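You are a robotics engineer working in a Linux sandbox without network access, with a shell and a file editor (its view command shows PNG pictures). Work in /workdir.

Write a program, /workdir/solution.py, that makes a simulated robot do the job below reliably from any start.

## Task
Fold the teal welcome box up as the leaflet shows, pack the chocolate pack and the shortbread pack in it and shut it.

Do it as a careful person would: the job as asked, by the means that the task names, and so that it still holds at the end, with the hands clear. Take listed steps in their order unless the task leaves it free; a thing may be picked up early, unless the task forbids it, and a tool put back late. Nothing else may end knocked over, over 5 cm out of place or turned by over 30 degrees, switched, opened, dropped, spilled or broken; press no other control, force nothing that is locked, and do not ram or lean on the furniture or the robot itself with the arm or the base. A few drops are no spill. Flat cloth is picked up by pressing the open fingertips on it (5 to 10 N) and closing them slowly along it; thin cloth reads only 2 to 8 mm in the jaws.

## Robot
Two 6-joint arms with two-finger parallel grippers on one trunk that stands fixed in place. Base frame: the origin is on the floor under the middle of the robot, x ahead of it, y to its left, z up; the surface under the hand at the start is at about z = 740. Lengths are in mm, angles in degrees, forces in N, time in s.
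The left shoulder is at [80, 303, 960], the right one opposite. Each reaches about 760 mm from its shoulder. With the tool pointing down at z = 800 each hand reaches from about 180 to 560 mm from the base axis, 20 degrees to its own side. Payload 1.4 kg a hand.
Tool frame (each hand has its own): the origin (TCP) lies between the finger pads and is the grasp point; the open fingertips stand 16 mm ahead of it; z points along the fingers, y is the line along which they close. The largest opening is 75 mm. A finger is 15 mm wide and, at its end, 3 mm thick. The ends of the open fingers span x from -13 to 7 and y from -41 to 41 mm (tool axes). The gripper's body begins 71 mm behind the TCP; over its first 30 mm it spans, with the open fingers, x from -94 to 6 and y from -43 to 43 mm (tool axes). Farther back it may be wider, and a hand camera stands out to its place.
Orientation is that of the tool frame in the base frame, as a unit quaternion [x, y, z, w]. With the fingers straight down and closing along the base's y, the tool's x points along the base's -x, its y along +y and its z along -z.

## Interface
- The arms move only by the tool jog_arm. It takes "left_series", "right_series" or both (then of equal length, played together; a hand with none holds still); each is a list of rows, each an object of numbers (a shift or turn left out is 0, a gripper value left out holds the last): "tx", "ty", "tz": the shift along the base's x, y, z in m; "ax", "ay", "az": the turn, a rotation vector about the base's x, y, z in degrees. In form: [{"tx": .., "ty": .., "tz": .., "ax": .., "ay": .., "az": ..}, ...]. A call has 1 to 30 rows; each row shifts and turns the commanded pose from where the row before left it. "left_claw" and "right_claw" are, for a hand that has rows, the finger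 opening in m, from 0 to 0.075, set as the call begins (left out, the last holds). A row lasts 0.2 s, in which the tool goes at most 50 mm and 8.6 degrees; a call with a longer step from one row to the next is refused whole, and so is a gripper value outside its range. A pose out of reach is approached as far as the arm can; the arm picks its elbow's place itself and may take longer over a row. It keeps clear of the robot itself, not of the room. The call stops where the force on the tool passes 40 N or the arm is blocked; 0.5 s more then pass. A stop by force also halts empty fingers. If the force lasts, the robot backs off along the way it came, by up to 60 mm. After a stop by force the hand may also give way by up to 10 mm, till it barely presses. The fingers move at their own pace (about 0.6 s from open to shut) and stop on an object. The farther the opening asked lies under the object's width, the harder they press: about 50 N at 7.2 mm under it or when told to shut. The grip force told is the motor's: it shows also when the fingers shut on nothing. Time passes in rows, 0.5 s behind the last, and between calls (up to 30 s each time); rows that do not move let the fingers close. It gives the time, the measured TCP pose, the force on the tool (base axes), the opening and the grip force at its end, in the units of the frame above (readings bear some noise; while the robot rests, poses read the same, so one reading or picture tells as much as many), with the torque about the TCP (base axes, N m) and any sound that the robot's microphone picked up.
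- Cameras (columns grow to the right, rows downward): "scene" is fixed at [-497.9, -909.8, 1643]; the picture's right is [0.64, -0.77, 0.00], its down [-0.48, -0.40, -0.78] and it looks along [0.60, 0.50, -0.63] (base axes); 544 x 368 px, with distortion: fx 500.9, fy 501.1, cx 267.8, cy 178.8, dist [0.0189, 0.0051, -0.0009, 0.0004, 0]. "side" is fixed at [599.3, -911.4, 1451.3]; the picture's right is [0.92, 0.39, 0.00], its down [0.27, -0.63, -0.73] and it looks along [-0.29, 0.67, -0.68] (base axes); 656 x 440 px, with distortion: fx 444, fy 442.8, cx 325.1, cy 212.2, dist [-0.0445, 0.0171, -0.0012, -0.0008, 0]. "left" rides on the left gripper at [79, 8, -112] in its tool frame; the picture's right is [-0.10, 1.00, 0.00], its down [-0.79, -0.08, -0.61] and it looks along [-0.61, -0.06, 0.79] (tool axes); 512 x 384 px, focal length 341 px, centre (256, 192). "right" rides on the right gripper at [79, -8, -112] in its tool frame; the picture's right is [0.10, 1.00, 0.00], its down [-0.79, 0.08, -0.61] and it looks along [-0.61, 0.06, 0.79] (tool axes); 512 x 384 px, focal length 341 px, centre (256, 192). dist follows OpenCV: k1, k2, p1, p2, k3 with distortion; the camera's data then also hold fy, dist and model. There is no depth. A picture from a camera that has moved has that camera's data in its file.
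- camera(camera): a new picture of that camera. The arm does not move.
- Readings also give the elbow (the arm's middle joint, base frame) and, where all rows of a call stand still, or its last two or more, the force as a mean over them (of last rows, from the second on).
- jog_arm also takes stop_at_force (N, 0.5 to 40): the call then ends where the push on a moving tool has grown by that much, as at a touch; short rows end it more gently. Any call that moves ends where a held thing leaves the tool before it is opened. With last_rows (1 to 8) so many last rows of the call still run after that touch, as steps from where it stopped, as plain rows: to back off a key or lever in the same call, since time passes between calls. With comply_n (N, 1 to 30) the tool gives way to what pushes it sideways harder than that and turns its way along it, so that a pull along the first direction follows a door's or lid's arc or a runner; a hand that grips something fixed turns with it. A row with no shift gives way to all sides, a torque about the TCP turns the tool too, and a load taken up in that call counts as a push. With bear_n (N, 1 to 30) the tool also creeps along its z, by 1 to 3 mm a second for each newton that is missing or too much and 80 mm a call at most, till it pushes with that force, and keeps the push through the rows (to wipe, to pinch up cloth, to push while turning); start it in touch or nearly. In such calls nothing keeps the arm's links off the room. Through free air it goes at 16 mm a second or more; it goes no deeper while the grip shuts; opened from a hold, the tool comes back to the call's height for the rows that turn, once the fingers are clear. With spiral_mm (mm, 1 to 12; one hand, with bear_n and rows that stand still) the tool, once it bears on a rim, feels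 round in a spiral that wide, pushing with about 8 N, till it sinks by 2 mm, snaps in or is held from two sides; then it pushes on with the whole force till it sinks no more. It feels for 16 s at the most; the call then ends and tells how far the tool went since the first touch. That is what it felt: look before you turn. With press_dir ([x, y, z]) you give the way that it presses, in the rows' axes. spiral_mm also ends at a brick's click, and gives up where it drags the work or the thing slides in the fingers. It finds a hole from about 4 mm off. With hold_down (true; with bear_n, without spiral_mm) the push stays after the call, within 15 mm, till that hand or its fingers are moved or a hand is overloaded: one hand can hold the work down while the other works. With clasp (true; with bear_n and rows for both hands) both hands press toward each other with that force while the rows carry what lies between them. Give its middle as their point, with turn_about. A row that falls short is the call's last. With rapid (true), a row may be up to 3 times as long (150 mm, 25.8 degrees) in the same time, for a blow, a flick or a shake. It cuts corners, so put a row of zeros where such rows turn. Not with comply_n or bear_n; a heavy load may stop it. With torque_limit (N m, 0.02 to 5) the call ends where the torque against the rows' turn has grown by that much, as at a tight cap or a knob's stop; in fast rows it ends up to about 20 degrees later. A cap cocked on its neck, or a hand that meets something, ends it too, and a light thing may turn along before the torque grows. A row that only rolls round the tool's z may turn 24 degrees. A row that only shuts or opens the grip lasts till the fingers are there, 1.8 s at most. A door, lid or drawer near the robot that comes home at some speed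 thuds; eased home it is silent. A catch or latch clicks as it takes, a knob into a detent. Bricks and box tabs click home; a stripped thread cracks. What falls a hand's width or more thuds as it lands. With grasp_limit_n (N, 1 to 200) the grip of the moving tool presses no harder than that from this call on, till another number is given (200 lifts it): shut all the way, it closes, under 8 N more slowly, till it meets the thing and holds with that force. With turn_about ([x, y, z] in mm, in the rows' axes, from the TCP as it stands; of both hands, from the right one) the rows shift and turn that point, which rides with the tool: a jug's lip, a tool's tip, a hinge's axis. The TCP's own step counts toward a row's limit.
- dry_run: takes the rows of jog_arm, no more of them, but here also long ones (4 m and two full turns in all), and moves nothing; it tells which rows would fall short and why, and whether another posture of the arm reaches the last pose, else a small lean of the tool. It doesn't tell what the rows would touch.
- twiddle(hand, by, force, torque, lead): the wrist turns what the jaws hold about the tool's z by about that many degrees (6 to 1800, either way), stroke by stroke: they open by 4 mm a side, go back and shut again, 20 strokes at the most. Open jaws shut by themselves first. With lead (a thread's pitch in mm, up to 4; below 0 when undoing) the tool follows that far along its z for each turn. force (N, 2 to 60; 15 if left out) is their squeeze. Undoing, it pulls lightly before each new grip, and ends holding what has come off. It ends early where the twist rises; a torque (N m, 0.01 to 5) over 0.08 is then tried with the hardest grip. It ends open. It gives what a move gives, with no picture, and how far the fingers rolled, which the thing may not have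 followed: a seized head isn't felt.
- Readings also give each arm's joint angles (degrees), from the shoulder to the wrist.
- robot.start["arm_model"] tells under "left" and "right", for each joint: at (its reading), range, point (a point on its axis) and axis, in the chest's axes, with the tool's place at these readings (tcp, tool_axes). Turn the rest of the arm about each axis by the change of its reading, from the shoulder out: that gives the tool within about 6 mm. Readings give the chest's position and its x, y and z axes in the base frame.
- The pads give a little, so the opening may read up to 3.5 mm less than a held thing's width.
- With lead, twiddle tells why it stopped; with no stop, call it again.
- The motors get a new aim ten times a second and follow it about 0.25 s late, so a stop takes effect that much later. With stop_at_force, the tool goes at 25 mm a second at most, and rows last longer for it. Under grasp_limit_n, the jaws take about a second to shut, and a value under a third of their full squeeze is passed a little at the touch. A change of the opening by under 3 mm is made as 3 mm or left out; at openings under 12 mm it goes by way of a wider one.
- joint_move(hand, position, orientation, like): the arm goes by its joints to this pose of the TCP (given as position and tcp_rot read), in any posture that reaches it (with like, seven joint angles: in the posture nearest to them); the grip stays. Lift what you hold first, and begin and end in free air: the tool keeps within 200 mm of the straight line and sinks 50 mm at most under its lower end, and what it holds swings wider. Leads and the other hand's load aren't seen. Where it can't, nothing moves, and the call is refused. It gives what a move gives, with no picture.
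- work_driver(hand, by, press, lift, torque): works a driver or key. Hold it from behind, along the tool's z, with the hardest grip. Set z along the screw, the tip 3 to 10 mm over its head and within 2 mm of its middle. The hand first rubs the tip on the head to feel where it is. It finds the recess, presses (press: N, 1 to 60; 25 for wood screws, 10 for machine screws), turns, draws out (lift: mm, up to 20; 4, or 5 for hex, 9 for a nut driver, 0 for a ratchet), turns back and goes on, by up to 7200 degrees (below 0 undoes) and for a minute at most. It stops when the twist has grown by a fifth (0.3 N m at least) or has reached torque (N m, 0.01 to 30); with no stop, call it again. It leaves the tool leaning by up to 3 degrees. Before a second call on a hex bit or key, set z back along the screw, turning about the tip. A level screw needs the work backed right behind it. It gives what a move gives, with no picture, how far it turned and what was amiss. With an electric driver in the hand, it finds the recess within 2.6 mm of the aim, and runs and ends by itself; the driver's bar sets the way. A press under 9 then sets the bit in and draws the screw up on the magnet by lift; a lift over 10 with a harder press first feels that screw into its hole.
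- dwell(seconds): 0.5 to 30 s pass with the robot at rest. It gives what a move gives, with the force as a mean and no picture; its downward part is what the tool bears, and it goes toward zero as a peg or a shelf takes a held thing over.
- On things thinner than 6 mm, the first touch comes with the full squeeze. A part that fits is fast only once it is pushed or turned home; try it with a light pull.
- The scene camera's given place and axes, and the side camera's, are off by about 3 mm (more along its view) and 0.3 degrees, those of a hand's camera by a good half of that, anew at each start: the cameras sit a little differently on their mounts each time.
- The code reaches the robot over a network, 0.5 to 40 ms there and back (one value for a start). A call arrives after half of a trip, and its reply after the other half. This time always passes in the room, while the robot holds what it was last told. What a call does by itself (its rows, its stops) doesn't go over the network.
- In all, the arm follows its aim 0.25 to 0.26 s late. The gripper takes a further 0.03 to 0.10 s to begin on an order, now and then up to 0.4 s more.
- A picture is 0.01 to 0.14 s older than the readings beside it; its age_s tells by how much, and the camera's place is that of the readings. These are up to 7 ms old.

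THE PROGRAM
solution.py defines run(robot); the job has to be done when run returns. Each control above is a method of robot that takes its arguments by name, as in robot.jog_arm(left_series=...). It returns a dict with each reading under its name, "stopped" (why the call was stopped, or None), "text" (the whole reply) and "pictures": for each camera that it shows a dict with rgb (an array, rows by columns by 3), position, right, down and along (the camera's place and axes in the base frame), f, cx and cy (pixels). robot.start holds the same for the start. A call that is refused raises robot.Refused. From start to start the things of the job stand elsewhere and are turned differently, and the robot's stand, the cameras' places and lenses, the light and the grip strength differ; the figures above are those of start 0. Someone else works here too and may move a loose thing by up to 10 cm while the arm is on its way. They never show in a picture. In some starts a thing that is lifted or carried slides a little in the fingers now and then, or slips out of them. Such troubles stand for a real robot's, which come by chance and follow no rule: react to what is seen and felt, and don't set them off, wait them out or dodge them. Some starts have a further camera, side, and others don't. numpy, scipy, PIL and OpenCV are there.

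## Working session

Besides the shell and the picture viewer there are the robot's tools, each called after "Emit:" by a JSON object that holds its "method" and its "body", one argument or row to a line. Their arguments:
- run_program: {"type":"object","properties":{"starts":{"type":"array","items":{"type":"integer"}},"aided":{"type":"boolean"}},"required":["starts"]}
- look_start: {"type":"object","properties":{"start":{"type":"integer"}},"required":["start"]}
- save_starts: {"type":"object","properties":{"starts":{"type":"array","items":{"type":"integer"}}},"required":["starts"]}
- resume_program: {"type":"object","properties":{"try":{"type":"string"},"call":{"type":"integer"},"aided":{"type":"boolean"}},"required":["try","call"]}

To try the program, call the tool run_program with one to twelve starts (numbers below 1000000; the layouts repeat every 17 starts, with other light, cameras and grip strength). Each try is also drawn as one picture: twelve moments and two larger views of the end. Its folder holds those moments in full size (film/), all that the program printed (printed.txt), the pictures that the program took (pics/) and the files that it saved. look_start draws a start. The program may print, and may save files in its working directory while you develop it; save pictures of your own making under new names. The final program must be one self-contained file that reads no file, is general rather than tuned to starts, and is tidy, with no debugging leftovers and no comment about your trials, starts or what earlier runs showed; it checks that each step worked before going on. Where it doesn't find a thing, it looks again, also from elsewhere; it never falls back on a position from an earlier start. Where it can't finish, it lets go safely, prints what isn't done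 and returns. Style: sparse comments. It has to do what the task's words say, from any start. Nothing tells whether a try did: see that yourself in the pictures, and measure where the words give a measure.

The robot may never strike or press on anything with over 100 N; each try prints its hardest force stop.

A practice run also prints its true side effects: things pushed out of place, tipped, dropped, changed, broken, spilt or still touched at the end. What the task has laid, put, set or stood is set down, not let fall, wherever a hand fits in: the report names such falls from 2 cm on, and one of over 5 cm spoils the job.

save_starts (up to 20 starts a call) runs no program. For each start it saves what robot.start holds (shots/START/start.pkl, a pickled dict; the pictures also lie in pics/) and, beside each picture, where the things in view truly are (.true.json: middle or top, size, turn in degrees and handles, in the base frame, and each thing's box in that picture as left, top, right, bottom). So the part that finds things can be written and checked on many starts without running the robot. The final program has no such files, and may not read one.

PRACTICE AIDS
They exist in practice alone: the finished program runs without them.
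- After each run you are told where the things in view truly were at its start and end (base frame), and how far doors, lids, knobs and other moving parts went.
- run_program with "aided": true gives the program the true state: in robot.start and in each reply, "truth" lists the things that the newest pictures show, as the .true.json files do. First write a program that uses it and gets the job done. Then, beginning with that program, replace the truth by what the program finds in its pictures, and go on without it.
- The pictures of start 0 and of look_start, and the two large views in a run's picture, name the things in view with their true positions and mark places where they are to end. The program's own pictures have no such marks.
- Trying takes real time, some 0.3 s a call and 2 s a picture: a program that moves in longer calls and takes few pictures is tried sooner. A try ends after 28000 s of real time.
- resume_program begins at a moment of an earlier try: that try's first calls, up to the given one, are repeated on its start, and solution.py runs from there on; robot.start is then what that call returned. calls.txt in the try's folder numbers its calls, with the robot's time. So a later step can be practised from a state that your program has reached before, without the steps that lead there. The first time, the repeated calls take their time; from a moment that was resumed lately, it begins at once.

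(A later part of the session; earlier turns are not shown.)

```bash
cd /workdir/dev && cat folds.py
```

```text
from job import *

# ---------------------------------------------------------------- moves

LENGTH = {'side': 49.2, 'front': 49.2, 'inner': 48.1, 'top': 54.8, 'flap': 40.8, 'wing': 40.8, 'front ear': 60.7, 'back ear': 56.7}
PLACES = {'side': (0, -35, 35), 'inner': (0, -15, 15), 'top': (0, -15, 15), 'flap': (0, -40, 40), 'wing': (222, 205, 240)}


def kind(name):
    return name.strip('+-')


def carried_by(name):
    return [n for n, moved in zip(NAMES, MOVED_BY[:, CREASES.index(name)]) if moved]


def sets_to(angle):
    """Where a crease comes to rest after it has been held at an angle."""
    return max(0.65 * (angle - 11), 0)


def swung(pose, origin, turn):
    R = rot(turn)
    return origin + R @ (pose[0] - origin), R @ pose[1]


def lowest_corner(R, ys):
    corners = np.array([(x, y, 16.0) for x in (-5, 6) for y in ys])
    return corners[(corners @ R[2]).argmin()]


def bearing(hand, p):
    return np.degrees(np.arctan2(p[1] - 300 * SIGN[hand], p[0] - 60))


def give(cell, hand, pose, push):
    """How far the arm yields to a push."""
    q = ik(hand, *pose)[0]
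    return np.linalg.norm(jacobian(hand, q)[:3] @ cell.arms[hand].strain(q, push / 10)) * 10


class Hold:
    """Shut fingers pressing the card on the table."""

    def __init__(self, cell, force, hand, x, y, turn, lean, spin):
        self.hand, self.push, self.options = hand, -force * UP, (hand, x, y, turn, lean, spin)
        at = cell.spot(x, y, 2 * HALF)
        ahead = bearing(hand, at)
        self.R = leaning(ahead + turn, lean, ahead + spin)
        self.tip = lowest_corner(self.R, (-3, 3))
        self.p = at - self.R @ self.tip
        self.cost = give(cell, hand, (self.p, self.R), self.push) / 300

    def outline(self):
        return [(self.p, self.R, 0, self.push), (self.p + 60 * UP, self.R, 0, 0 * UP)]


class Drag:
    """Both open fingertips pressing on the card and taking it along."""

    def __init__(self, cell, place, hand, y, spin, lean):
        self.hand, self.options = hand, (hand, y, spin, lean)
        at, now = cell.spot(0, y, 2 * HALF), cell.belief.place
        across = heading(bearing(hand, at) + spin)
        self.R = frame(-UP + np.tan(lean * RAD) * np.cross(across, UP), across)
        self.tip = lowest_corner(self.R, [0])
        self.p, self.centre = at - self.R @ self.tip, cell.spot(0, 0)
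        self.shift, self.turn = np.r_[place[:2] - now[:2], 0], (place[2] - now[2] + np.pi) % (2 * np.pi) - np.pi
        self.cost = 0.1 * (abs(y) != 106) + give(cell, hand, (self.p, self.R), -9 * UP) / 200

    def at(self, t, height=0.0):
        p, R = swung((self.p, self.R), self.centre, UP * self.turn * t)
        return p + self.shift * t + height * UP, R

    def outline(self):
        return [(*self.at(t, height), 75, -9 * UP * (height == 0)) for t, height in ((0, 40), (0, 0), (0.5, 0), (1, 0), (1, 40))]


class Crease:
    """A panel's crease in the room, at one place along it."""

    def __init__(self, cell, name, shift):
        parent, at, axis, _ = PANELS[name]
        R, t = panel_frame(cell.belief.state, parent)
        self.length = LENGTH.get(kind(name))
        self.origin = R @ [*np.add(at, np.abs(axis) * shift), 0] + t
        self.axis, self.normal = R @ [*axis, 0], R[:, 2]
        self.out = np.cross(self.normal, self.axis)

    def along(self, angle):
        return self.out * np.cos(angle * RAD) + self.normal * np.sin(angle * RAD)


class Pinch(Crease):
    """One fingertip stands on the lying card behind a crease, while the other takes the panel's edge up and over."""
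    push = -20 * UP

    def __init__(self, cell, name, rest, back, top, hand, flip, lean, shift):
        super().__init__(cell, name, shift)
        self.hand, self.flip, self.rest, self.back, self.top = hand, flip, rest, back, top
        self.options = (hand, flip, lean, shift, top, round(back))
        self.reach = self.length * np.cos(rest * RAD)
        self.wide = 75 if rest > 50 else self.reach + back + 3
        self.R = frame(-UP + np.tan(lean * RAD) * self.axis, -flip * self.out)
        self.corner = lowest_corner(self.R, [0])[0]
        self.foot = self.origin - back * self.out + HALF * UP
        self.cost = (abs(shift - PLACES[kind(name)][0]) / 1000 + abs(lean) / 200 - top / 60 +
                     give(cell, hand, self.pose(top, 50), self.push) / 350)

    def tip(self, width, outer=False):
        return np.array([self.corner, self.flip * (-width / 2 if outer else width / 2 + 3), 16])

    def tips(self, arm):
        p, R = arm.pose()
        return np.array([self.tip(arm.width, outer) for outer in (False, True)]) @ R.T + p

    def pose(self, roll, width, height=0.0):
        R = rot(self.axis * roll * RAD) @ self.R
        return self.foot + height * UP - R @ self.tip(width), R

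    def holding(self, angle):
        """The roll and the opening at which the outer finger holds the panel at an angle."""
        roll = np.clip(angle - 80, 0, self.top)
        tilt = (angle - roll) * RAD
        if tilt < np.pi / 2:
            return roll, self.back * np.cos(roll * RAD) + self.length * np.cos(tilt) - 3
        return roll, (self.back * np.sin(angle * RAD) + HALF * (1 + np.cos(angle * RAD))) / np.sin(tilt) - 3

    def outline(self):
        rise = self.length * np.sin(self.rest * RAD) + 25
        return [(*self.pose(roll, width, height), width, self.push * (height == 0))
                for roll, width, height in ((0, self.wide, rise), (-3, self.wide, 0), (self.top, self.wide, 0),
                                            (self.top, self.wide if self.back < 12 else 12, 0))]


class Grip(Crease):
    """A panel held by its faces and taken through shapes of the box. A stage is a shape (degrees by crease, or a place),
    a lift in N that leads the hand on the way there, and the seconds for which the shape is held."""
    opening = 30

    def __init__(self, cell, name, hand, flip, lean, shift, radius, stages, cost, held=None):
        super().__init__(cell, name, shift)
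        self.name, self.hand, self.stages, self.cost, self.options = name, hand, stages, cost, (hand, flip, lean, shift, stages[1][0])
        at, axis = (np.array([*part, 0.0]) for part in PANELS[name][1:3])
        out = np.cross(UP, axis)
        self.R = frame(-out * np.cos(lean * RAD) + axis * np.sin(lean * RAD), flip * UP)
        self.tip = np.array([6.0 if self.R[:, 0] @ out < 0 else -5.0, 0, 16])
        self.p = at + np.abs(axis) * shift + radius * out - self.R @ self.tip
        self.states, self.held = [cell.belief.state], held or len(stages)
        for shape, _, _ in stages:
            self.states.append(shaped(self.states[-1], shape))
        del self.states[0]

    def pose(self, state, back=0.0):
        R, t = panel_frame(state, self.name)
        return R @ (self.p - back * self.R[:, 2]) + t, R @ self.R

    def steps(self, k, degrees=6.0):
        a, b = self.states[k - 1:k + 1]
        far = np.linalg.norm(self.pose(a)[0] - self.pose(b)[0]) / 2.5
        return np.linspace(a, b, int(max(np.abs(b - a)[2:].max() / RAD, far) / degrees) + 2)[1:]

    def approach(self):
        return [self.pose(self.states[0], back) for back in (45, 0)]

    def outline(self, shared=False):
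        states = [state for k in range(1, self.held if shared else len(self.states)) for state in self.steps(k, 36)]
        return [(*pose, self.opening, 0 * UP) for pose in self.approach()] + [(*self.pose(state), 3, 0 * UP) for state in states] + [
            (*self.pose(self.states[-1], 45), 30, 0 * UP)] * (not shared or self.held == len(self.states))


class Scoop(Grip):
    """A grip on a panel that lies low: one finger goes behind its edge, and it rights itself between the closing fingers."""
    opening = 60

    def __init__(self, cell, name, rest, hand, flip, lean, shift, stages, cost, held=None):
        Crease.__init__(self, cell, name, shift)
        self.rest, self.low = rest, stages[0][0][name]
        room = self.edge(rest)[2] - TABLE - 3 * self.along(self.low + 90)[2] - 1
        self.depth = min(room / self.along(self.low)[2], 0.36 * self.length, 18)
        super().__init__(cell, name, hand, flip, lean, shift, self.length - self.depth, stages, cost, held)

    def edge(self, angle):
        return self.origin + self.along(angle) * self.length - self.along(angle + 90) * HALF

    def behind(self, angle, width, depth, gap=0.0):
        R = self.pose(self.states[0])[1]
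        return self.edge(angle) - depth * self.along(self.low) + (width / 2 - gap) * self.along(self.low + 90) - R @ self.tip, R

    def approach(self):
        return [self.behind(self.rest, 60, depth, 8) for depth in (-25, -4, self.depth + 1)]


# ---------------------------------------------------------------- folding


class Folder(Cell):
    def wait(self, seconds):
        self.take(self.robot.dwell(seconds=seconds))

    def drag(self, place):
        moves = [Drag(self, place, hand, y, spin, lean) for hand in SIGN for y in (-106, 0, 106, 200)
                 for spin in range(0, 360, 30) for lean in (-25, -10, 10, 25)]
        drag = self.best(moves, (), 'move the box')
        hand = drag.hand
        self.travel(hand, *drag.at(0, 25), 75)
        self.go(hand, *drag.at(0, -1), 8)
        self.follow({hand: [(*drag.at(0), -9 * UP)] * 2}, point=drag.tip)
        start = self.arms[hand].pose()
        way = drag.at(1)[0] - drag.p
        n = int(max(np.linalg.norm(way) / 10, abs(drag.turn) / RAD / 2)) + 2
        pull = 4 * way / (np.linalg.norm(way) + 5) - 9 * UP
        self.follow({hand: [(*drag.at(k / n), pull) for k in range(n + 1)]}, point=drag.tip)
        extra, twist = np.zeros(3), 0.0
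        for _ in range(4):
            p, R = self.arms[hand].pose()
            short, askew = (way - p + start[0]) * [1, 1, 0], drag.turn - rotvec(R @ start[1].T)[2]
            if np.linalg.norm(short) < 4 and abs(askew) < 1.5 * RAD:
                break
            extra, twist = extra + short, twist + askew
            goal = drag.at(1)
            self.follow({hand: [(goal[0] + extra, rz(twist) @ goal[1], pull)] * 2}, point=drag.tip)
        p, R = self.arms[hand].pose()
        self.follow({hand: [(p, R, -5 * UP)] + [(p + height * UP, R) for height in (2, 12, 25, 40)]})
        self.belief.place[:] += [*drag.shift[:2], drag.turn]
        self.belief.loosen(6, 4)
        return hand

    def best(self, moves, skip, purpose):
        """The best of the moves for one hand, with the other hand put out of its way."""
        moves = self.choose(moves, skip)
        if not moves:
            raise Trouble(f'no hand can {purpose}')
        self.note(purpose, None, moves[0].options, round(moves[0].fit, 2))
        self.park(OTHER[moves[0].hand])
        return moves[0]

    def pair(self, moves, skip, spots, force):
        """The best move together with the other hand's hold on one of the spots."""
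        moves = self.choose(moves, skip)[:14]
        holds = self.choose([Hold(self, force, hand, x, y, turn, lean, spin) for hand in {OTHER[move.hand] for move in moves}
                             for x, y in spots for turn in (-60, -30, 0, 30, 60) for lean in (20, 40) for spin in (90, 180, 270)], ())
        best = (-np.inf, None, None)
        for move in moves:
            space = self.beside(move)
            for hold in holds:
                if hold.hand != move.hand and min(move.fit, hold.fit) - move.cost - hold.cost > best[0]:
                    fit = min(move.fit, hold.fit, (space.gaps(space.arm.solve(hold.p, hold.R)[0], 0)[1] - 20) / 25)
                    if fit > 0:
                        best = max(best, (fit - move.cost - hold.cost, move, hold), key=lambda b: b[0])
        if best[1] is None:
            raise Trouble('there is no room for both hands')
        self.note('pair', None, best[1].options, round(best[1].fit, 2), best[2].options, round(best[0] + best[1].cost + best[2].cost, 2))
        return best[1:]

    def hold(self, hold):
        hand = hold.hand
        self.travel(hand, hold.p + 30 * UP, hold.R, 0)
        self.go(hand, hold.p - UP, hold.R, 8)
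        self.follow({hand: [(hold.p - UP, hold.R, share * hold.push) for share in (0.25, 0.5, 0.75, 1)]}, point=hold.tip)

    def unhold(self, hold):
        self.follow({hold.hand: [(hold.p, hold.R, share * hold.push) for share in (0.6, 0.3, 0)] +
                     [(hold.p + height * UP, hold.R) for height in (10, 25, 45, 60)]}, point=hold.tip)

    def pinch_for(self, name, rest, back):
        return self.best([Pinch(self, name, rest, back, top, hand, flip, lean, shift) for hand in SIGN for flip in (1, -1)
                          for top in (24, 30, 36) for lean in (-35, -25, -12, 12, 25, 35) for shift in PLACES[kind(name)]],
                         carried_by(name), f'bend the {name}')

    def stand(self, pinch, rolls, width, claw=None, share=1.0, rest=0):
        """Roll and open the hand about its standing fingertip."""
        self.follow({pinch.hand: [pinch.pose(roll, width, -1) for roll in rolls]}, claw and {pinch.hand: claw},
                    {pinch.hand: share * pinch.push}, rest, pinch.tip(width))

    def anchor(self, pinch):
        hand, width = pinch.hand, pinch.wide
        self.travel(hand, *pinch.outline()[0][:3])
        self.land(hand, *pinch.pose(2, width), pinch.tip(width), care=np.outer(pinch.out, pinch.out))
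        self.stand(pinch, [2], width, share=0.5)
        self.stand(pinch, [2], width)
        if self.arms[hand].force[2] < 19:
            pinch.push = pinch.push * min(21 / max(self.arms[hand].force[2], 1), 1.35)
            self.stand(pinch, [2], width)

    def nip(self, pinch):
        """Bring the outer fingertip down till it all but touches the table, and close till it meets the edge."""
        arm, roll, claw, drop = self.arms[pinch.hand], 2.0, pinch.wide, 1.6
        for _ in range(26):
            before = pinch.tips(arm)
            missing = drop - before[0, 2] + before[1, 2]
            if missing > 0.25 and claw == pinch.wide and roll > -9 or missing < -1.2 and claw == pinch.wide:
                roll -= np.sign(missing) * np.clip(0.8 * abs(missing), 0.5, 2)
                self.stand(pinch, [roll], claw)
                continue
            claw -= 3.1
            self.stand(pinch, [roll] * 2, claw, claw)
            inner, outer = (pinch.tips(arm) - before) @ pinch.out
            self.note(' nip', pinch, round(roll, 1))
            if arm.grip > 5:
                return roll, claw
            if inner > 0.5 - outer or claw < pinch.reach - 6:
                drop += 1 if claw < pinch.reach - 6 else -0.9
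                roll, claw = roll + 2.5, pinch.wide
                self.stand(pinch, [roll] * 2, claw, claw)
                if abs((pinch.tips(arm)[0] - pinch.foot) @ pinch.out) > 5:
                    break
        return roll, claw

    def leave(self, pinch, roll, width):
        hand, now = pinch.hand, self.arms[pinch.hand].width
        for w in np.linspace(now, width, int((width - now) / 14) + 2)[1:]:
            self.stand(pinch, [roll], w, w, 0.6)
        self.stand(pinch, [roll], width, share=0.25)
        self.follow({hand: [pinch.pose(roll * (1 - k / 8), width, 12 * k) for k in range(1, 7)]})

    def pry(self, name):
        """Pinch a lying panel between its edge and its crease, and roll it up till it keeps a bend."""
        pinch = self.pinch_for(name, max(self.belief.angle(name), 0), 8)
        arm = self.arms[pinch.hand]
        self.anchor(pinch)
        roll, claw = self.nip(pinch)
        pinch.foot = pinch.foot + pinch.out * ((pinch.tips(arm)[0] - pinch.foot) @ pinch.out)
        trace = []
        for k, ahead in enumerate(np.linspace(roll + 2, pinch.top, 9)):
            if arm.grip < 1.5:
                break
            roll = ahead
            self.stand(pinch, [roll - 2 * (k > 0), roll], arm.width)
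            while k == 0 and 3 < arm.grip < 10 and arm.width > pinch.reach:
                claw -= 3.1
                self.grip(pinch.hand, claw, 2)
            trace.append(f'{arm.width:.0f}/{arm.grip:.0f}')
        self.note(f' roll {roll:.0f}', None, *trace)
        self.wait(6 if roll > 10 else 0.5)
        self.leave(pinch, roll, claw + 12)
        self.belief.expect(name, sets_to(pinch.rest + roll), 10)
        return self.check(pinch.hand, name)

    def seize(self, grip):
        hand, (first, *others) = grip.hand, grip.approach()
        self.travel(hand, *first, grip.opening)
        for pose in others:
            self.go(hand, *pose, 7)
        if isinstance(grip, Scoop):
            width = min(grip.depth * np.tan((grip.low - grip.rest) * RAD) + 18, 56) if grip.rest < grip.low else 30
            self.follow({hand: [grip.behind(grip.rest, width, grip.depth + 1, 3)]}, {hand: width})
            self.follow({hand: [grip.behind(a, 3, grip.depth + 2) for a in np.linspace(grip.rest, grip.low, 3)]}, {hand: 0}, rest=2)
        else:
            self.grip(hand, 0, 2)
        self.note('shut', hand)
        return 1.2 < self.arms[hand].width < 5

    def work(self, grips, skip, purpose, spots=(), force=0):
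        """Carry out the best of the grips, with the other hand holding the box on one of the spots, and see what came of it."""
        grip, hold = self.pair(grips, skip, spots, force) if spots else (self.best(grips, skip, purpose), None)
        hand, state = grip.hand, grip.states[0]
        if hold:
            self.park(hand)
            self.hold(hold)
        for k, (shape, lift, seconds) in list(enumerate(grip.stages))[1:] if self.seize(grip) else ():
            if k == grip.held:
                self.unhold(hold)
                self.park(hold.hand)
                hold = None
            lead = next(iter(shape)) if lift else 'base'
            self.follow({hand: [(*grip.pose(state), lift * panel_frame(state, lead)[0][:, 2]) for state in grip.steps(k)]})
            state = grip.states[k]
            self.note(f'stage {k}', hand)
            if seconds:
                self.wait(seconds)
        self.grip(hand, self.arms[hand].width + 28)
        self.go(hand, *grip.pose(state, 45), 12)
        if hold:
            self.unhold(hold)
        if state is not grip.states[0]:
            self.belief.assume(state)
        return hand

    def turn_up(self, name):
        """Take a side by its faces and hold it over till the crease has set."""
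        rest = self.belief.angle(name)
        hand = self.work([Scoop(self, name, rest, hand, flip, lean, shift,
                                [({name: low}, 0, 0), ({name: high}, 0, 9), ({name: sets_to(high) + 4}, 0, 0)],
                                0.03 * bool(shift) + abs(lean) / 200 + (low - high) / 60)
                          for hand in SIGN for flip in (1, -1) for low in (65, 72, 80) for high in (110, 120, 130, 140)
                          for lean in range(-45, 46, 15) for shift in PLACES[kind(name)]], carried_by(name), f'take hold of the {name}')
        return self.check(hand, name)

    def press_over(self, name, goal, back):
        """Close the fingers on a standing panel till it lies over at an angle, and hold it there till the crease has set."""
        rest = self.belief.angle(name)
        pinch = self.pinch_for(name, rest, back)
        self.anchor(pinch)
        arm, claw = self.arms[pinch.hand], pinch.wide
        for angle in np.r_[rest, np.linspace(90, goal + 8, 7)]:
            roll, width = pinch.holding(angle)
            claw = min(width, claw - 3.1)
            self.stand(pinch, [roll], claw)
            self.grip(pinch.hand, claw, 1)
            if angle > goal - 5:
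                self.note(f' over {angle:.0f}', pinch)
            if angle > goal - 15 and arm.grip > 3:
                break
        self.wait(10)
        self.leave(pinch, roll, 70)
        self.belief.expect(name, sets_to(goal), 10)
        return self.check(pinch.hand, name)

    def crease(self, name, enough, goal, back):
        """Work a panel up from the table and over toward the goal angle, till it rests high enough."""
        for _ in range(9):
            angle = self.belief.angle(name)
            if angle > enough:
                return
            if angle < 18:
                self.pry(name)
            elif angle < 55:
                self.turn_up(name)
            else:
                self.press_over(name, goal, back)
        raise Trouble(f'the {name} does not stay up')
```

```bash
cd /workdir/dev && cat ears.py front.py lid.py harness.py xb.py x15.py off.py mock.py; cat L
```

```text
from folds import *


class Ears(Folder):
    def tow(self, place):
        """Slide the box to another place by a side that stands."""
        now = self.belief.place
        place = np.r_[place[:2], now[2] + (place[2] - now[2] + np.pi) % (2 * np.pi) - np.pi]
        self.locate(self.work([Grip(self, name, hand, flip, lean, shift, 27, [({}, 0, 0), ({'place': place}, 0, 0)], abs(lean) / 200 + abs(shift) / 300)
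                               for name in ('side+', 'side-') for hand in SIGN for flip in (1, -1) for lean in (-30, -15, 0, 15, 30)
                               for shift in (-30, 0, 30) if self.belief.angle(name) > 60], NAMES, 'move the box'))

    def twists(self, name, hand, shift, radii, leans):
        """Grips from the upper end of a panel's crease, which turn it over by the wrist."""
        low, down = self.belief.angle(name), -np.sign(Crease(self, name, 0).axis[2])
        return [Grip(self, name, hand, flip, down * (90 - lean), shift, radii[flip * down > 0],
                     [({}, 0, 0), ({name: high}, 0, 8), ({name: sets_to(high) + 3}, 0, 0)], abs(lean) / 200 + (142 - high) / 40)
                for flip in (1, -1) for high in (142, 132, 115, 95, 75, 60) for lean in leans if sets_to(high) > low + 4]

    def fold_ear(self, name):
        grips = self.twists(name, 'left' if 'front' in name else 'right', 117 if '+' in name else -117, {True: 37, False: 26}, range(-30, 46, 15))
        spots = [(x, y) for x in (-40, 40) for y in (-106, -50, 50, 106, 190)]
        return self.check(self.work(grips, carried_by('side' + name[-1]), f'turn the {name}', spots, 10), name)
from ears import *


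class Roll(Crease):
    """One fingertip pushes the inner wall over and down; then the other backs the front wall and the jaws close."""
    reach, wide = 36.0, 54.0

    def __init__(self, cell, hand, flip, lean, tilt):
        super().__init__(cell, 'front', 0)
        self.hand, self.flip, self.tilt, self.options = hand, flip, tilt, (hand, flip, lean, tilt)
        self.R = frame(-UP + np.tan(lean * RAD) * self.axis, -flip * self.out)
        self.tip = np.array([lowest_corner(self.R, [0])[0], flip * self.wide / 2, 16])
        self.start = cell.belief.angle('front'), cell.belief.angle('top') + cell.belief.angle('inner')
        self.cost = abs(lean) / 200 + abs(tilt - 30) / 60

    def touch(self, front, bend, gap=0.0):
        reach = np.interp(front, (40, 90), (24, self.reach))
        return (self.origin + 49.2 * self.along(front) + 6.7 * self.along(front + np.clip(bend - 8, 0, 90)) +
                reach * self.along(front + bend) - (HALF + gap) * self.along(front + bend + 90))

    def pose(self, front, bend, gap=0.0):
        R = rot(-self.axis * self.tilt * np.clip((125 - bend) / 65, 0, 1) * RAD) @ self.R
        return self.touch(front, bend, gap) - R @ self.tip, R

    def clamp(self, width, inside, height=18.0):
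        """The inner fingertip so far inside the front wall's crease."""
        return self.origin - inside * self.out + height * UP - self.R @ [self.tip[0], self.flip * width / 2, 16], self.R

    def outline(self, shared=False):
        return [(*self.pose(*self.start, 30), self.wide, 0 * UP), (*self.clamp(12, 10), 12, -3 * UP)] + [
            (*self.pose(90, bend), self.wide, -12 * UP) for bend in (60, 95, 140)]


FRONT = ['front', 'top', 'inner']


class Front(Ears):
    def raise_front(self):
        """Carry the front wall up by the inner wall's edge, and then bend it well over at its top."""
        rest = self.belief.angle('top') + self.belief.angle('inner')
        grips = [Scoop(self, 'top', rest, 'left', flip, lean, 0,
                       [({'top': low}, 0, 0), ({'top': 77}, 0, 0), ({'front': 90, 'top': 12}, 3, 7), ({'front': 50, 'top': 52}, 0, 0),
                        ({'front': 26, 'top': high}, -2, 8), ({'front': 40, 'top': 62, 'inner': 5}, 0, 0)],
                       abs(lean) / 200 + (low - high) / 60, 4)
                 for flip in (1, -1) for low in (65, 72) for high in (109, 116, 122) for lean in range(-45, 46, 15)]
        return self.check(self.work(grips, FRONT, 'raise the front', [(x, y) for x in (-30, 0, 30) for y in (-25, 0, 20)], 16), 'front')

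    def roll_front(self):
        moves = [Roll(self, 'left', flip, lean, tilt) for flip in (1, -1) for lean in range(-30, 31, 15) for tilt in (28, 35)]
        roll, hold = self.pair(moves, NAMES, [(x, y) for x in (-40, 0, 40) for y in (50, 106, 160)], 14)
        hand, (front, bend), arm = roll.hand, roll.start, self.arms[roll.hand]
        self.park(hand)
        self.hold(hold)
        self.travel(hand, *roll.pose(front, bend, 30), roll.wide)
        self.go(hand, *roll.pose(front, bend, 4), 10)
        for a in (0, 0.25, 0.5, 0.75):
            self.follow({hand: [roll.pose(front + (90 - front) * t, bend + (80 - bend) * t) for t in np.linspace(a, a + 0.25, 4)]})
            p, R = arm.pose()
            self.note('over', None, self.in_box(p + R @ roll.tip))
        force = 2.0
        for bend in (92, 104, 116, 128, 140):
            way = roll.along(bend + 180)
            for _ in range(7):
                self.follow({hand: [(*roll.pose(90, bend), force * way)]}, point=roll.tip)
                p, R = arm.pose()
                short = (roll.touch(90, bend) - p - R @ roll.tip) @ way
                self.note(f'roll {bend}', None, self.in_box(p + R @ roll.tip), f'f {force:.1f} short {short:.0f}', self.heard)
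                force = np.clip(force + np.clip(short / 5, -3, 2.5), 0, 18)
                if short < 5:
                    break
        inside = (roll.origin - p - R @ roll.tip) @ roll.out
        for width in (47, 40, 33, 27, 21, 15, 10):
            inside = min(inside - 0.5, width - HALF)
            self.follow({hand: [(*roll.clamp(width, inside), -3 * UP)]}, {hand: width})
            self.note(f'clamp {width}', hand, arm.grip, self.heard)
        self.grip(hand, 5)
        self.note('squeeze', hand, arm.grip, self.heard)
        self.wait(4)
        self.grip(hand, arm.width + 14)
        self.note('open', hand, arm.grip, self.heard)
        self.go(hand, *roll.clamp(10, 8.5, 125), 12)
        self.unhold(hold)
        self.note('off', hand)
        self.park(hand)
        for name in FRONT:
            self.belief.expect(name, 90, 4)
from front import *

LID = carried_by('back')
BASE_SPOTS = [(x, y) for x in (-45, 0, 45) for y in (-20, 10, 35)]


class Lid(Front):
    def seat_front(self):
        moves = [Press(self, hand, 0, -78.1, 52.2, 60, flip, lean) for hand in SIGN for flip in (1, -1) for lean in (-20, -10, 0, 10, 20)]
        press = self.best(moves, NAMES, 'press the front wall home')
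        hand = press.hand
        self.travel(hand, press.p + 30 * UP, press.R, 60)
        self.land(hand, press.p, press.R, press.tip)
        for force in (5, 10, 15, 20, 24):
            self.follow({hand: [(press.p, press.R, -force * UP)]}, point=press.tip)
            self.note(f'press {force}', hand, self.arms[hand].force, self.heard)
        self.wait(8)
        self.unhold(press)
        self.note('off', hand)

    def raise_back(self):
        """Stand the back wall and the lid up by the flap's edge."""
        grips = [Scoop(self, 'flap', self.belief.angle('flap'), 'right', flip, lean, shift,
                       [({'flap': low}, 0, 0), ({'back': 55, 'flap': 8}, 0, 0), ({'back': 90, 'flap': last}, 0, 8), ({'back': 45, 'flap': 6}, 0, 0)],
                       abs(lean) / 200 + low / 60 + abs(shift) / 1000 - last / 100)
                 for flip in (1, -1) for low in (50, 58, 65) for lean in range(-45, 46, 15) for shift in (0, -30, 30) for last in (0, -15)]
        hand = self.work(grips, LID, 'raise the back', BASE_SPOTS, 14)
        self.belief.expect('lid', 0, 3)
        return self.check(hand, 'back')

    def wing_grips(self, name):
        rest, now = self.belief.angle(name), self.belief.angle('back')
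        return [Scoop(self, name, rest, 'right', flip, lean, 222,
                      [({name: low}, 0, 0), ({name: high, 'back': back}, 0, 9), ({name: sets_to(high) + 4, 'back': min(back + 5, now)}, 0, 0)],
                      abs(lean) / 200 + (low - high) / 60 - back / 200)
                for flip in (1, -1) for low in (65, 72, 80) for high in (110, 120, 130, 140) for lean in range(-60, 61, 15) for back in {now, min(now, 12)}]

    def fold_wing(self, name):
        hand = self.work(self.wing_grips(name), [name], f'turn the {name}', BASE_SPOTS, 12)
        self.check(hand, 'back')
        return self.check(hand, name)

    def fold_flap(self):
        grips = [Grip(self, 'flap', 'right', flip, lean, shift, 22,
                      [({}, 0, 0), ({'back': back, 'flap': high}, 0, 8), ({'back': 65, 'flap': sets_to(high) - 8}, 0, 6),
                       ({'back': 32, 'flap': sets_to(high)}, 0, 0)], abs(lean) / 200 - high / 60 - back / 100 + abs(shift) / 1000)
                 for flip in (1, -1) for lean in range(-45, 46, 15) for shift in (0, -25, 25) for back in (8, 20) for high in (95, 105, 115)]
        hand = self.work(grips, LID, 'turn the flap', BASE_SPOTS, 12)
        self.check(hand, 'back')
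        return self.check(hand, 'flap')


class Press:
    """Both open fingertips pressing on a line along the box's x."""

    def __init__(self, cell, hand, x, y, z, width, flip, lean):
        self.hand, self.width, self.push, self.options = hand, width, -22 * UP, (hand, flip, lean)
        self.R = frame(-UP + np.tan(lean * RAD) * cell.way(0, 1), flip * cell.way(1, 0))
        self.tip = lowest_corner(self.R, [0]) if abs(lean) > 5 else np.array([0, 0, 16.0])
        self.p = cell.spot(x, y, z) - self.R @ self.tip
        self.cost = give(cell, hand, (self.p, self.R), self.push) / 300

    def outline(self, shared=False):
        return [(self.p, self.R, self.width, self.push), (self.p + 60 * UP, self.R, self.width, 0 * UP)]


import pickle as _pk, copy as _cp, os as _os
np.set_printoptions(precision=1, suppress=True, linewidth=200)
_LOG = open('log.txt', 'w'); MOCK = bool(_os.environ.get('MOCK'))
def log(*a):
    print(*a, file=_LOG, flush=True)
class Spy:
    def __init__(self, robot, n=0):
        self._r, self.n, self.start, self.Refused = robot, n, robot.start, robot.Refused
        self.truth, self.trace, self.job, self.t, self.loud, self.said = {}, [], None, 0, 0, {}
        self.note(robot.start)
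    def note(self, r):
        for t in r.get('truth') or []:
            self.truth[t['name'].replace('teal welcome ', '')] = t
    def __getattr__(self, name):
        f = getattr(self._r, name)
        def call(**k):
            r = f(**k); self.n += 1; self.note(r); self.t = r.get('time', self.t)
            extra = [l for l in r['text'].split('\n') if l and not l.startswith(('stops so far', 'time', 'left_', 'right_', 'chest', 'right joints', 'left joints', 'taken', 'stops so far'))]
            if extra:
                self.loud = getattr(self, 'loud', 0) + 1 if 'out of reach' in extra[0] else 0
                if self.loud < 4: log('   !', self.n, name, ' | '.join(extra).replace('out of reach, approached as far as the arm can', 'short')[:260])
            self.trace.append((self.n, name, k, {a: b for a, b in r.items() if a != 'pictures'}, {h: (a.cmd, a.push.copy(), a.synced) for h, a in self.job.arms.items()} if self.job else None))
            return r
        return call
    SHORT = {'right side': 'side+', 'left side': 'side-', 'right front ear': 'front ear+', 'left front ear': 'front ear-', 'right back ear': 'back ear+', 'left back ear': 'back ear-', 'front wall': 'front', 'wall top': 'top', 'inner wall': 'inner', 'back wall': 'back', 'lid': 'lid', 'lid flap': 'flap', 'right lid wing': 'wing+', 'left lid wing': 'wing-'}
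    def angles(self):
        return {s: self.truth['box ' + n]['now'] for n, s in self.SHORT.items() if 'box ' + n in self.truth}
    def tell(self):
        b = self.truth.get('box')
        if not b: return ''
        return f"T {b['centre'][0]:.0f},{b['centre'][1]:.0f} y{b['yaw']:.0f} " + (f"z{b['centre'][2]:.0f} t{b['tilt']} " if b['tilt'] or b['centre'][2] > 743 else '') + self.news()
    def news(self):
        out = {k: v for k, v in self.angles().items() if abs(v - self.said.get(k, 0)) > 1.6}; self.said.update(out)
        return ' '.join(f"{k.replace('ront ','').replace('ack ','')}={v:.0f}" for k, v in out.items())
def save(job, tag, say=True):
    d = {'arms': {h: dict(a.__dict__) for h, a in job.arms.items()}, 'x': job.belief.x, 'P': job.belief.P, 'n': job.robot.n, 'truth': job.robot.truth,
         'job': {k: v for k, v in job.__dict__.items() if k not in ('arms', 'belief', 'robot', 'packs')}, 'packs': {n: dict(p.__dict__) for n, p in job.packs.items()}}
    _pk.dump(d, open(f'ck_{tag}.pkl', 'wb'))
    if say: log('== checkpoint', tag, 'call', job.robot.n, 't', job.robot.t)
def load(cls, robot, path):
    d = _pk.load(open(path, 'rb')); job = cls.__new__(cls); job.__dict__.update(d['job'])
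    job.robot = Spy(robot, d['n']); job.robot.truth = {**d['truth'], **job.robot.truth}; job.robot.job = job; job.arms = {}
    for h, a in d['arms'].items():
        job.arms[h] = Arm.__new__(Arm); job.arms[h].__dict__.update({k: v for k, v in a.items() if not hasattr(Arm, k)})
    job.packs = {}
    for n, p in d.get('packs', {}).items(): job.packs[n] = Pack.__new__(Pack); job.packs[n].__dict__.update(p)
    job.belief = Belief(job.arms); job.belief.x, job.belief.P = d['x'], d['P']
    if MOCK: robot.adopt(job)
    return job
def finish(job):
    _pk.dump(job.robot.trace, open('trace.pkl', 'wb'))

_look = Cell.look
def _logged_look(self, name, *sweep):
    if MOCK: return True
    pic = self.picture(name)
    _pk.dump((name, pic, {h: dict(a.__dict__) for h, a in self.arms.items()}, self.belief.x.copy(), self.belief.P.copy(), dict(self.robot.truth)), open(f'v{self.robot.n:03d}.pkl', 'wb'))
    v, share = self.belief.update(name, pic, *sweep)
    log('look', self.robot.n, name, round(share, 2), self.belief.place[:2], round(self.belief.place[2] / RAD, 1), 'err', ' '.join(f"{k.replace('ront ','').replace('ack ','')}{self.belief.angle(k) - v:+.0f}" for k, v in self.robot.angles().items() if abs(self.belief.angle(k) - v) > 2.5), '|', self.robot.tell())
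    return share > SURE
Cell.look = _logged_look
def snap(self, name):
    if MOCK: return
    pic = self.picture(name)
    _pk.dump((name, pic, {h: dict(a.__dict__) for h, a in self.arms.items()}, self.belief.x.copy(), self.belief.P.copy(), dict(self.robot.truth)), open(f'v{self.robot.n:03d}.pkl', 'wb'))
Cell.snap = snap
def _note(self, tag, P=None, *more):
    s = ''
    if hasattr(P, 'foot'):
        A = self.arms[P.hand]; t = P.tips(A) - P.origin
        s = f"in {t[0] @ P.out:.1f} {t[0][2]:.1f} out {t[1] @ P.out:.1f} {t[1][2]:.1f} w {A.width} g {A.grip} F {A.force[2]:.0f}"
    elif hasattr(P, 'polar'):
        A = self.arms[P.hand]; t = P.at(A); a, r = P.polar(t)
        s = f"a {a:.0f} r {r:.1f} z {t[2] - TABLE:.1f} s {(t - P.origin) @ P.axis:.0f}"
    elif isinstance(P, str):
        A = self.arms[P]; p, R = A.pose(); s = f'tip {self.in_box(p + 16 * R[:, 2])} w {A.width}'
    log(self.robot.n, tag, s, *more, self.robot.tell())
Cell.note = _note
def tell_belief(J, guess={}):
    if MOCK:
        for n, a in guess.items(): J.belief.expect(n, a, 1.5)
        return
    J.snap('scene')
    for n, a in J.robot.angles().items(): J.belief.expect(n, a, 1.5)
    b = J.robot.truth['box']; d = np.array(b['centre'][:2]) - J.belief.place[:2]
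    J.belief.place[:2] += d; J.belief.place[2] = b['yaw'] * RAD; J.belief.loosen(2, 1)
def tell_angles(J, guess={}):
    for n, a in (guess if MOCK else J.robot.angles()).items(): J.belief.expect(n, a, 1.5)
def tell_packs(J):
    for n, size in (('chocolate pack', (115, 50, 19)), ('shortbread pack', (110, 52, 21))):
        t = J.robot.truth[n]; J.packs[n] = Pack(size, t['centre'], t['yaw'] * RAD)
def move_to(J, x, y, yaw=180):
    place = np.array([x, y, yaw * RAD])
    for _ in range(3):
        d = place - J.belief.place; d[2] = (d[2] + np.pi) % (2 * np.pi) - np.pi
        if np.hypot(*d[:2]) < 12 and abs(d[2]) < 4 * RAD: break
        hand = J.drag(place); J.locate(hand)
_check = Cell.check
def _told_check(J, hand, name, spread=10.0):
    if MOCK: J.survey(hand); return J.belief.angle(name)
    n = J.robot.n; _check(J, hand, name, spread)
    log('   seen', name, round(J.belief.angle(name)), 'true', round(J.robot.angles().get(name, -99)), 'in', J.robot.n - n, 'ck', J.robot.n); save(J, J.robot.n, False)
    return J.belief.angle(name)
Cell.check = _told_check
def fresh(cls, robot, path, hand='left'):
    J = load(cls, robot, '/workdir/runs/' + path)
    for a in J.arms.values():
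        if not MOCK and a.hand + '_position' in robot.start: a.read(robot.start)
    J.belief.loosen(5, 2, 3); J.locate(hand)
    return J
def run(robot):
    J = fresh(Lid, robot, '052_start10/ck_all.pkl'); robot = J.robot
    try:
        J.seat_front(); save(J, 'seated')
        for k in range(4):
            if J.belief.angle('flap') < 12: J.pry('flap')
        save(J, 'pried')
        J.raise_back(); save(J, 'back')
        for name in ('wing+', 'wing-'):
            for k in range(3):
                if J.belief.angle(name) < 60: J.fold_wing(name)
        save(J, 'wings')
        J.fold_flap()
        J.park('left'); J.park('right'); J.snap('scene'); log(robot.tell()); save(J, 'all')
    except Trouble as e: log(e)
    finally: finish(J)
# offline access to a checkpoint
import os, runpy, numpy as np
os.environ['MOCK'] = '1'; os.makedirs('/tmp/mock', exist_ok=True); os.chdir('/tmp/mock')
G = runpy.run_path('/workdir/solution.py'); G = G['run'].__globals__; globals().update({k: v for k, v in G.items() if not k.startswith('__')})
class R0:
    start = {}; Refused = Exception
    def adopt(s, j): pass
def ck(path, cls=None): return load(cls or Folder, R0(), '/workdir/runs/' + path)
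def marks(J, moves, skip, beside=None, n=6):
    out = []
    for m in moves:
        other = J.arms[OTHER[m.hand]]
        poses = beside.outline() if beside else [(*HOME[other.hand], 75)]
        S = J.space(m.hand, skip, [(other.solve(*p[:2])[0], p[2]) for p in poses]); S.marks = np.full(4, -9.)
        f = S.rate(m.outline()); out.append((f - m.cost, m.options, round(f, 2), round(m.cost, 2), np.round(S.marks, 2).tolist()))
    for o in sorted(out, key=lambda o: -o[0])[:n]: print(*o[1:])
import os, sys, runpy, time, numpy as np
os.environ['MOCK'] = '1'; os.makedirs('/tmp/mock', exist_ok=True); os.chdir('/tmp/mock')
from scipy.spatial.transform import Rotation as Rot
G = runpy.run_path('/workdir/solution.py')
class Mock:
    class Refused(Exception): pass
    def __init__(s): s.start = {}; s.t = 0; s.n = 0
    def adopt(s, job): s.job = job; s.w = {h: a.width for h, a in job.arms.items()}
    def reply(s):
        r = {'stopped': None, 'text': '', 'time': s.t}; s.n += 1
        for h, a in s.job.arms.items():
            p, R = G['fk'](h, a.aim)
            r.update({h + '_position': p, h + '_tcp_rot': Rot.from_matrix(R).as_quat(), h + '_width': s.w[h], h + '_wrist_force': [0, 0, 0], h + '_grip_force': 9})
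        return r
    def jog_arm(s, **k):
        for h in s.w:
            if h + '_claw' in k: assert 0 <= k[h + '_claw'] <= .075 and h + '_series' in k; s.w[h] = max(k[h + '_claw'] * 1000, 2)
            s.t += .2 * len(k.get(h + '_series', []))
        return s.reply()
    def joint_move(s, **k): return s.reply()
    def dwell(s, seconds): s.t += seconds; return s.reply()
m = Mock(); t = time.time()
try: G['run'](m)
finally: print('mock calls', m.n, 'sim', round(m.t), 'real', round(time.time() - t))
#!/bin/bash
cd /workdir/runs; d=$(ls -d [0-9]* | tail -1); echo $d; sed "${3:-s/T [0-9]*,-*[0-9]* y-*[0-9]* /T /}" $d/log.txt | cut -c1-${1:-150} | tail -n ${2:-200}
```

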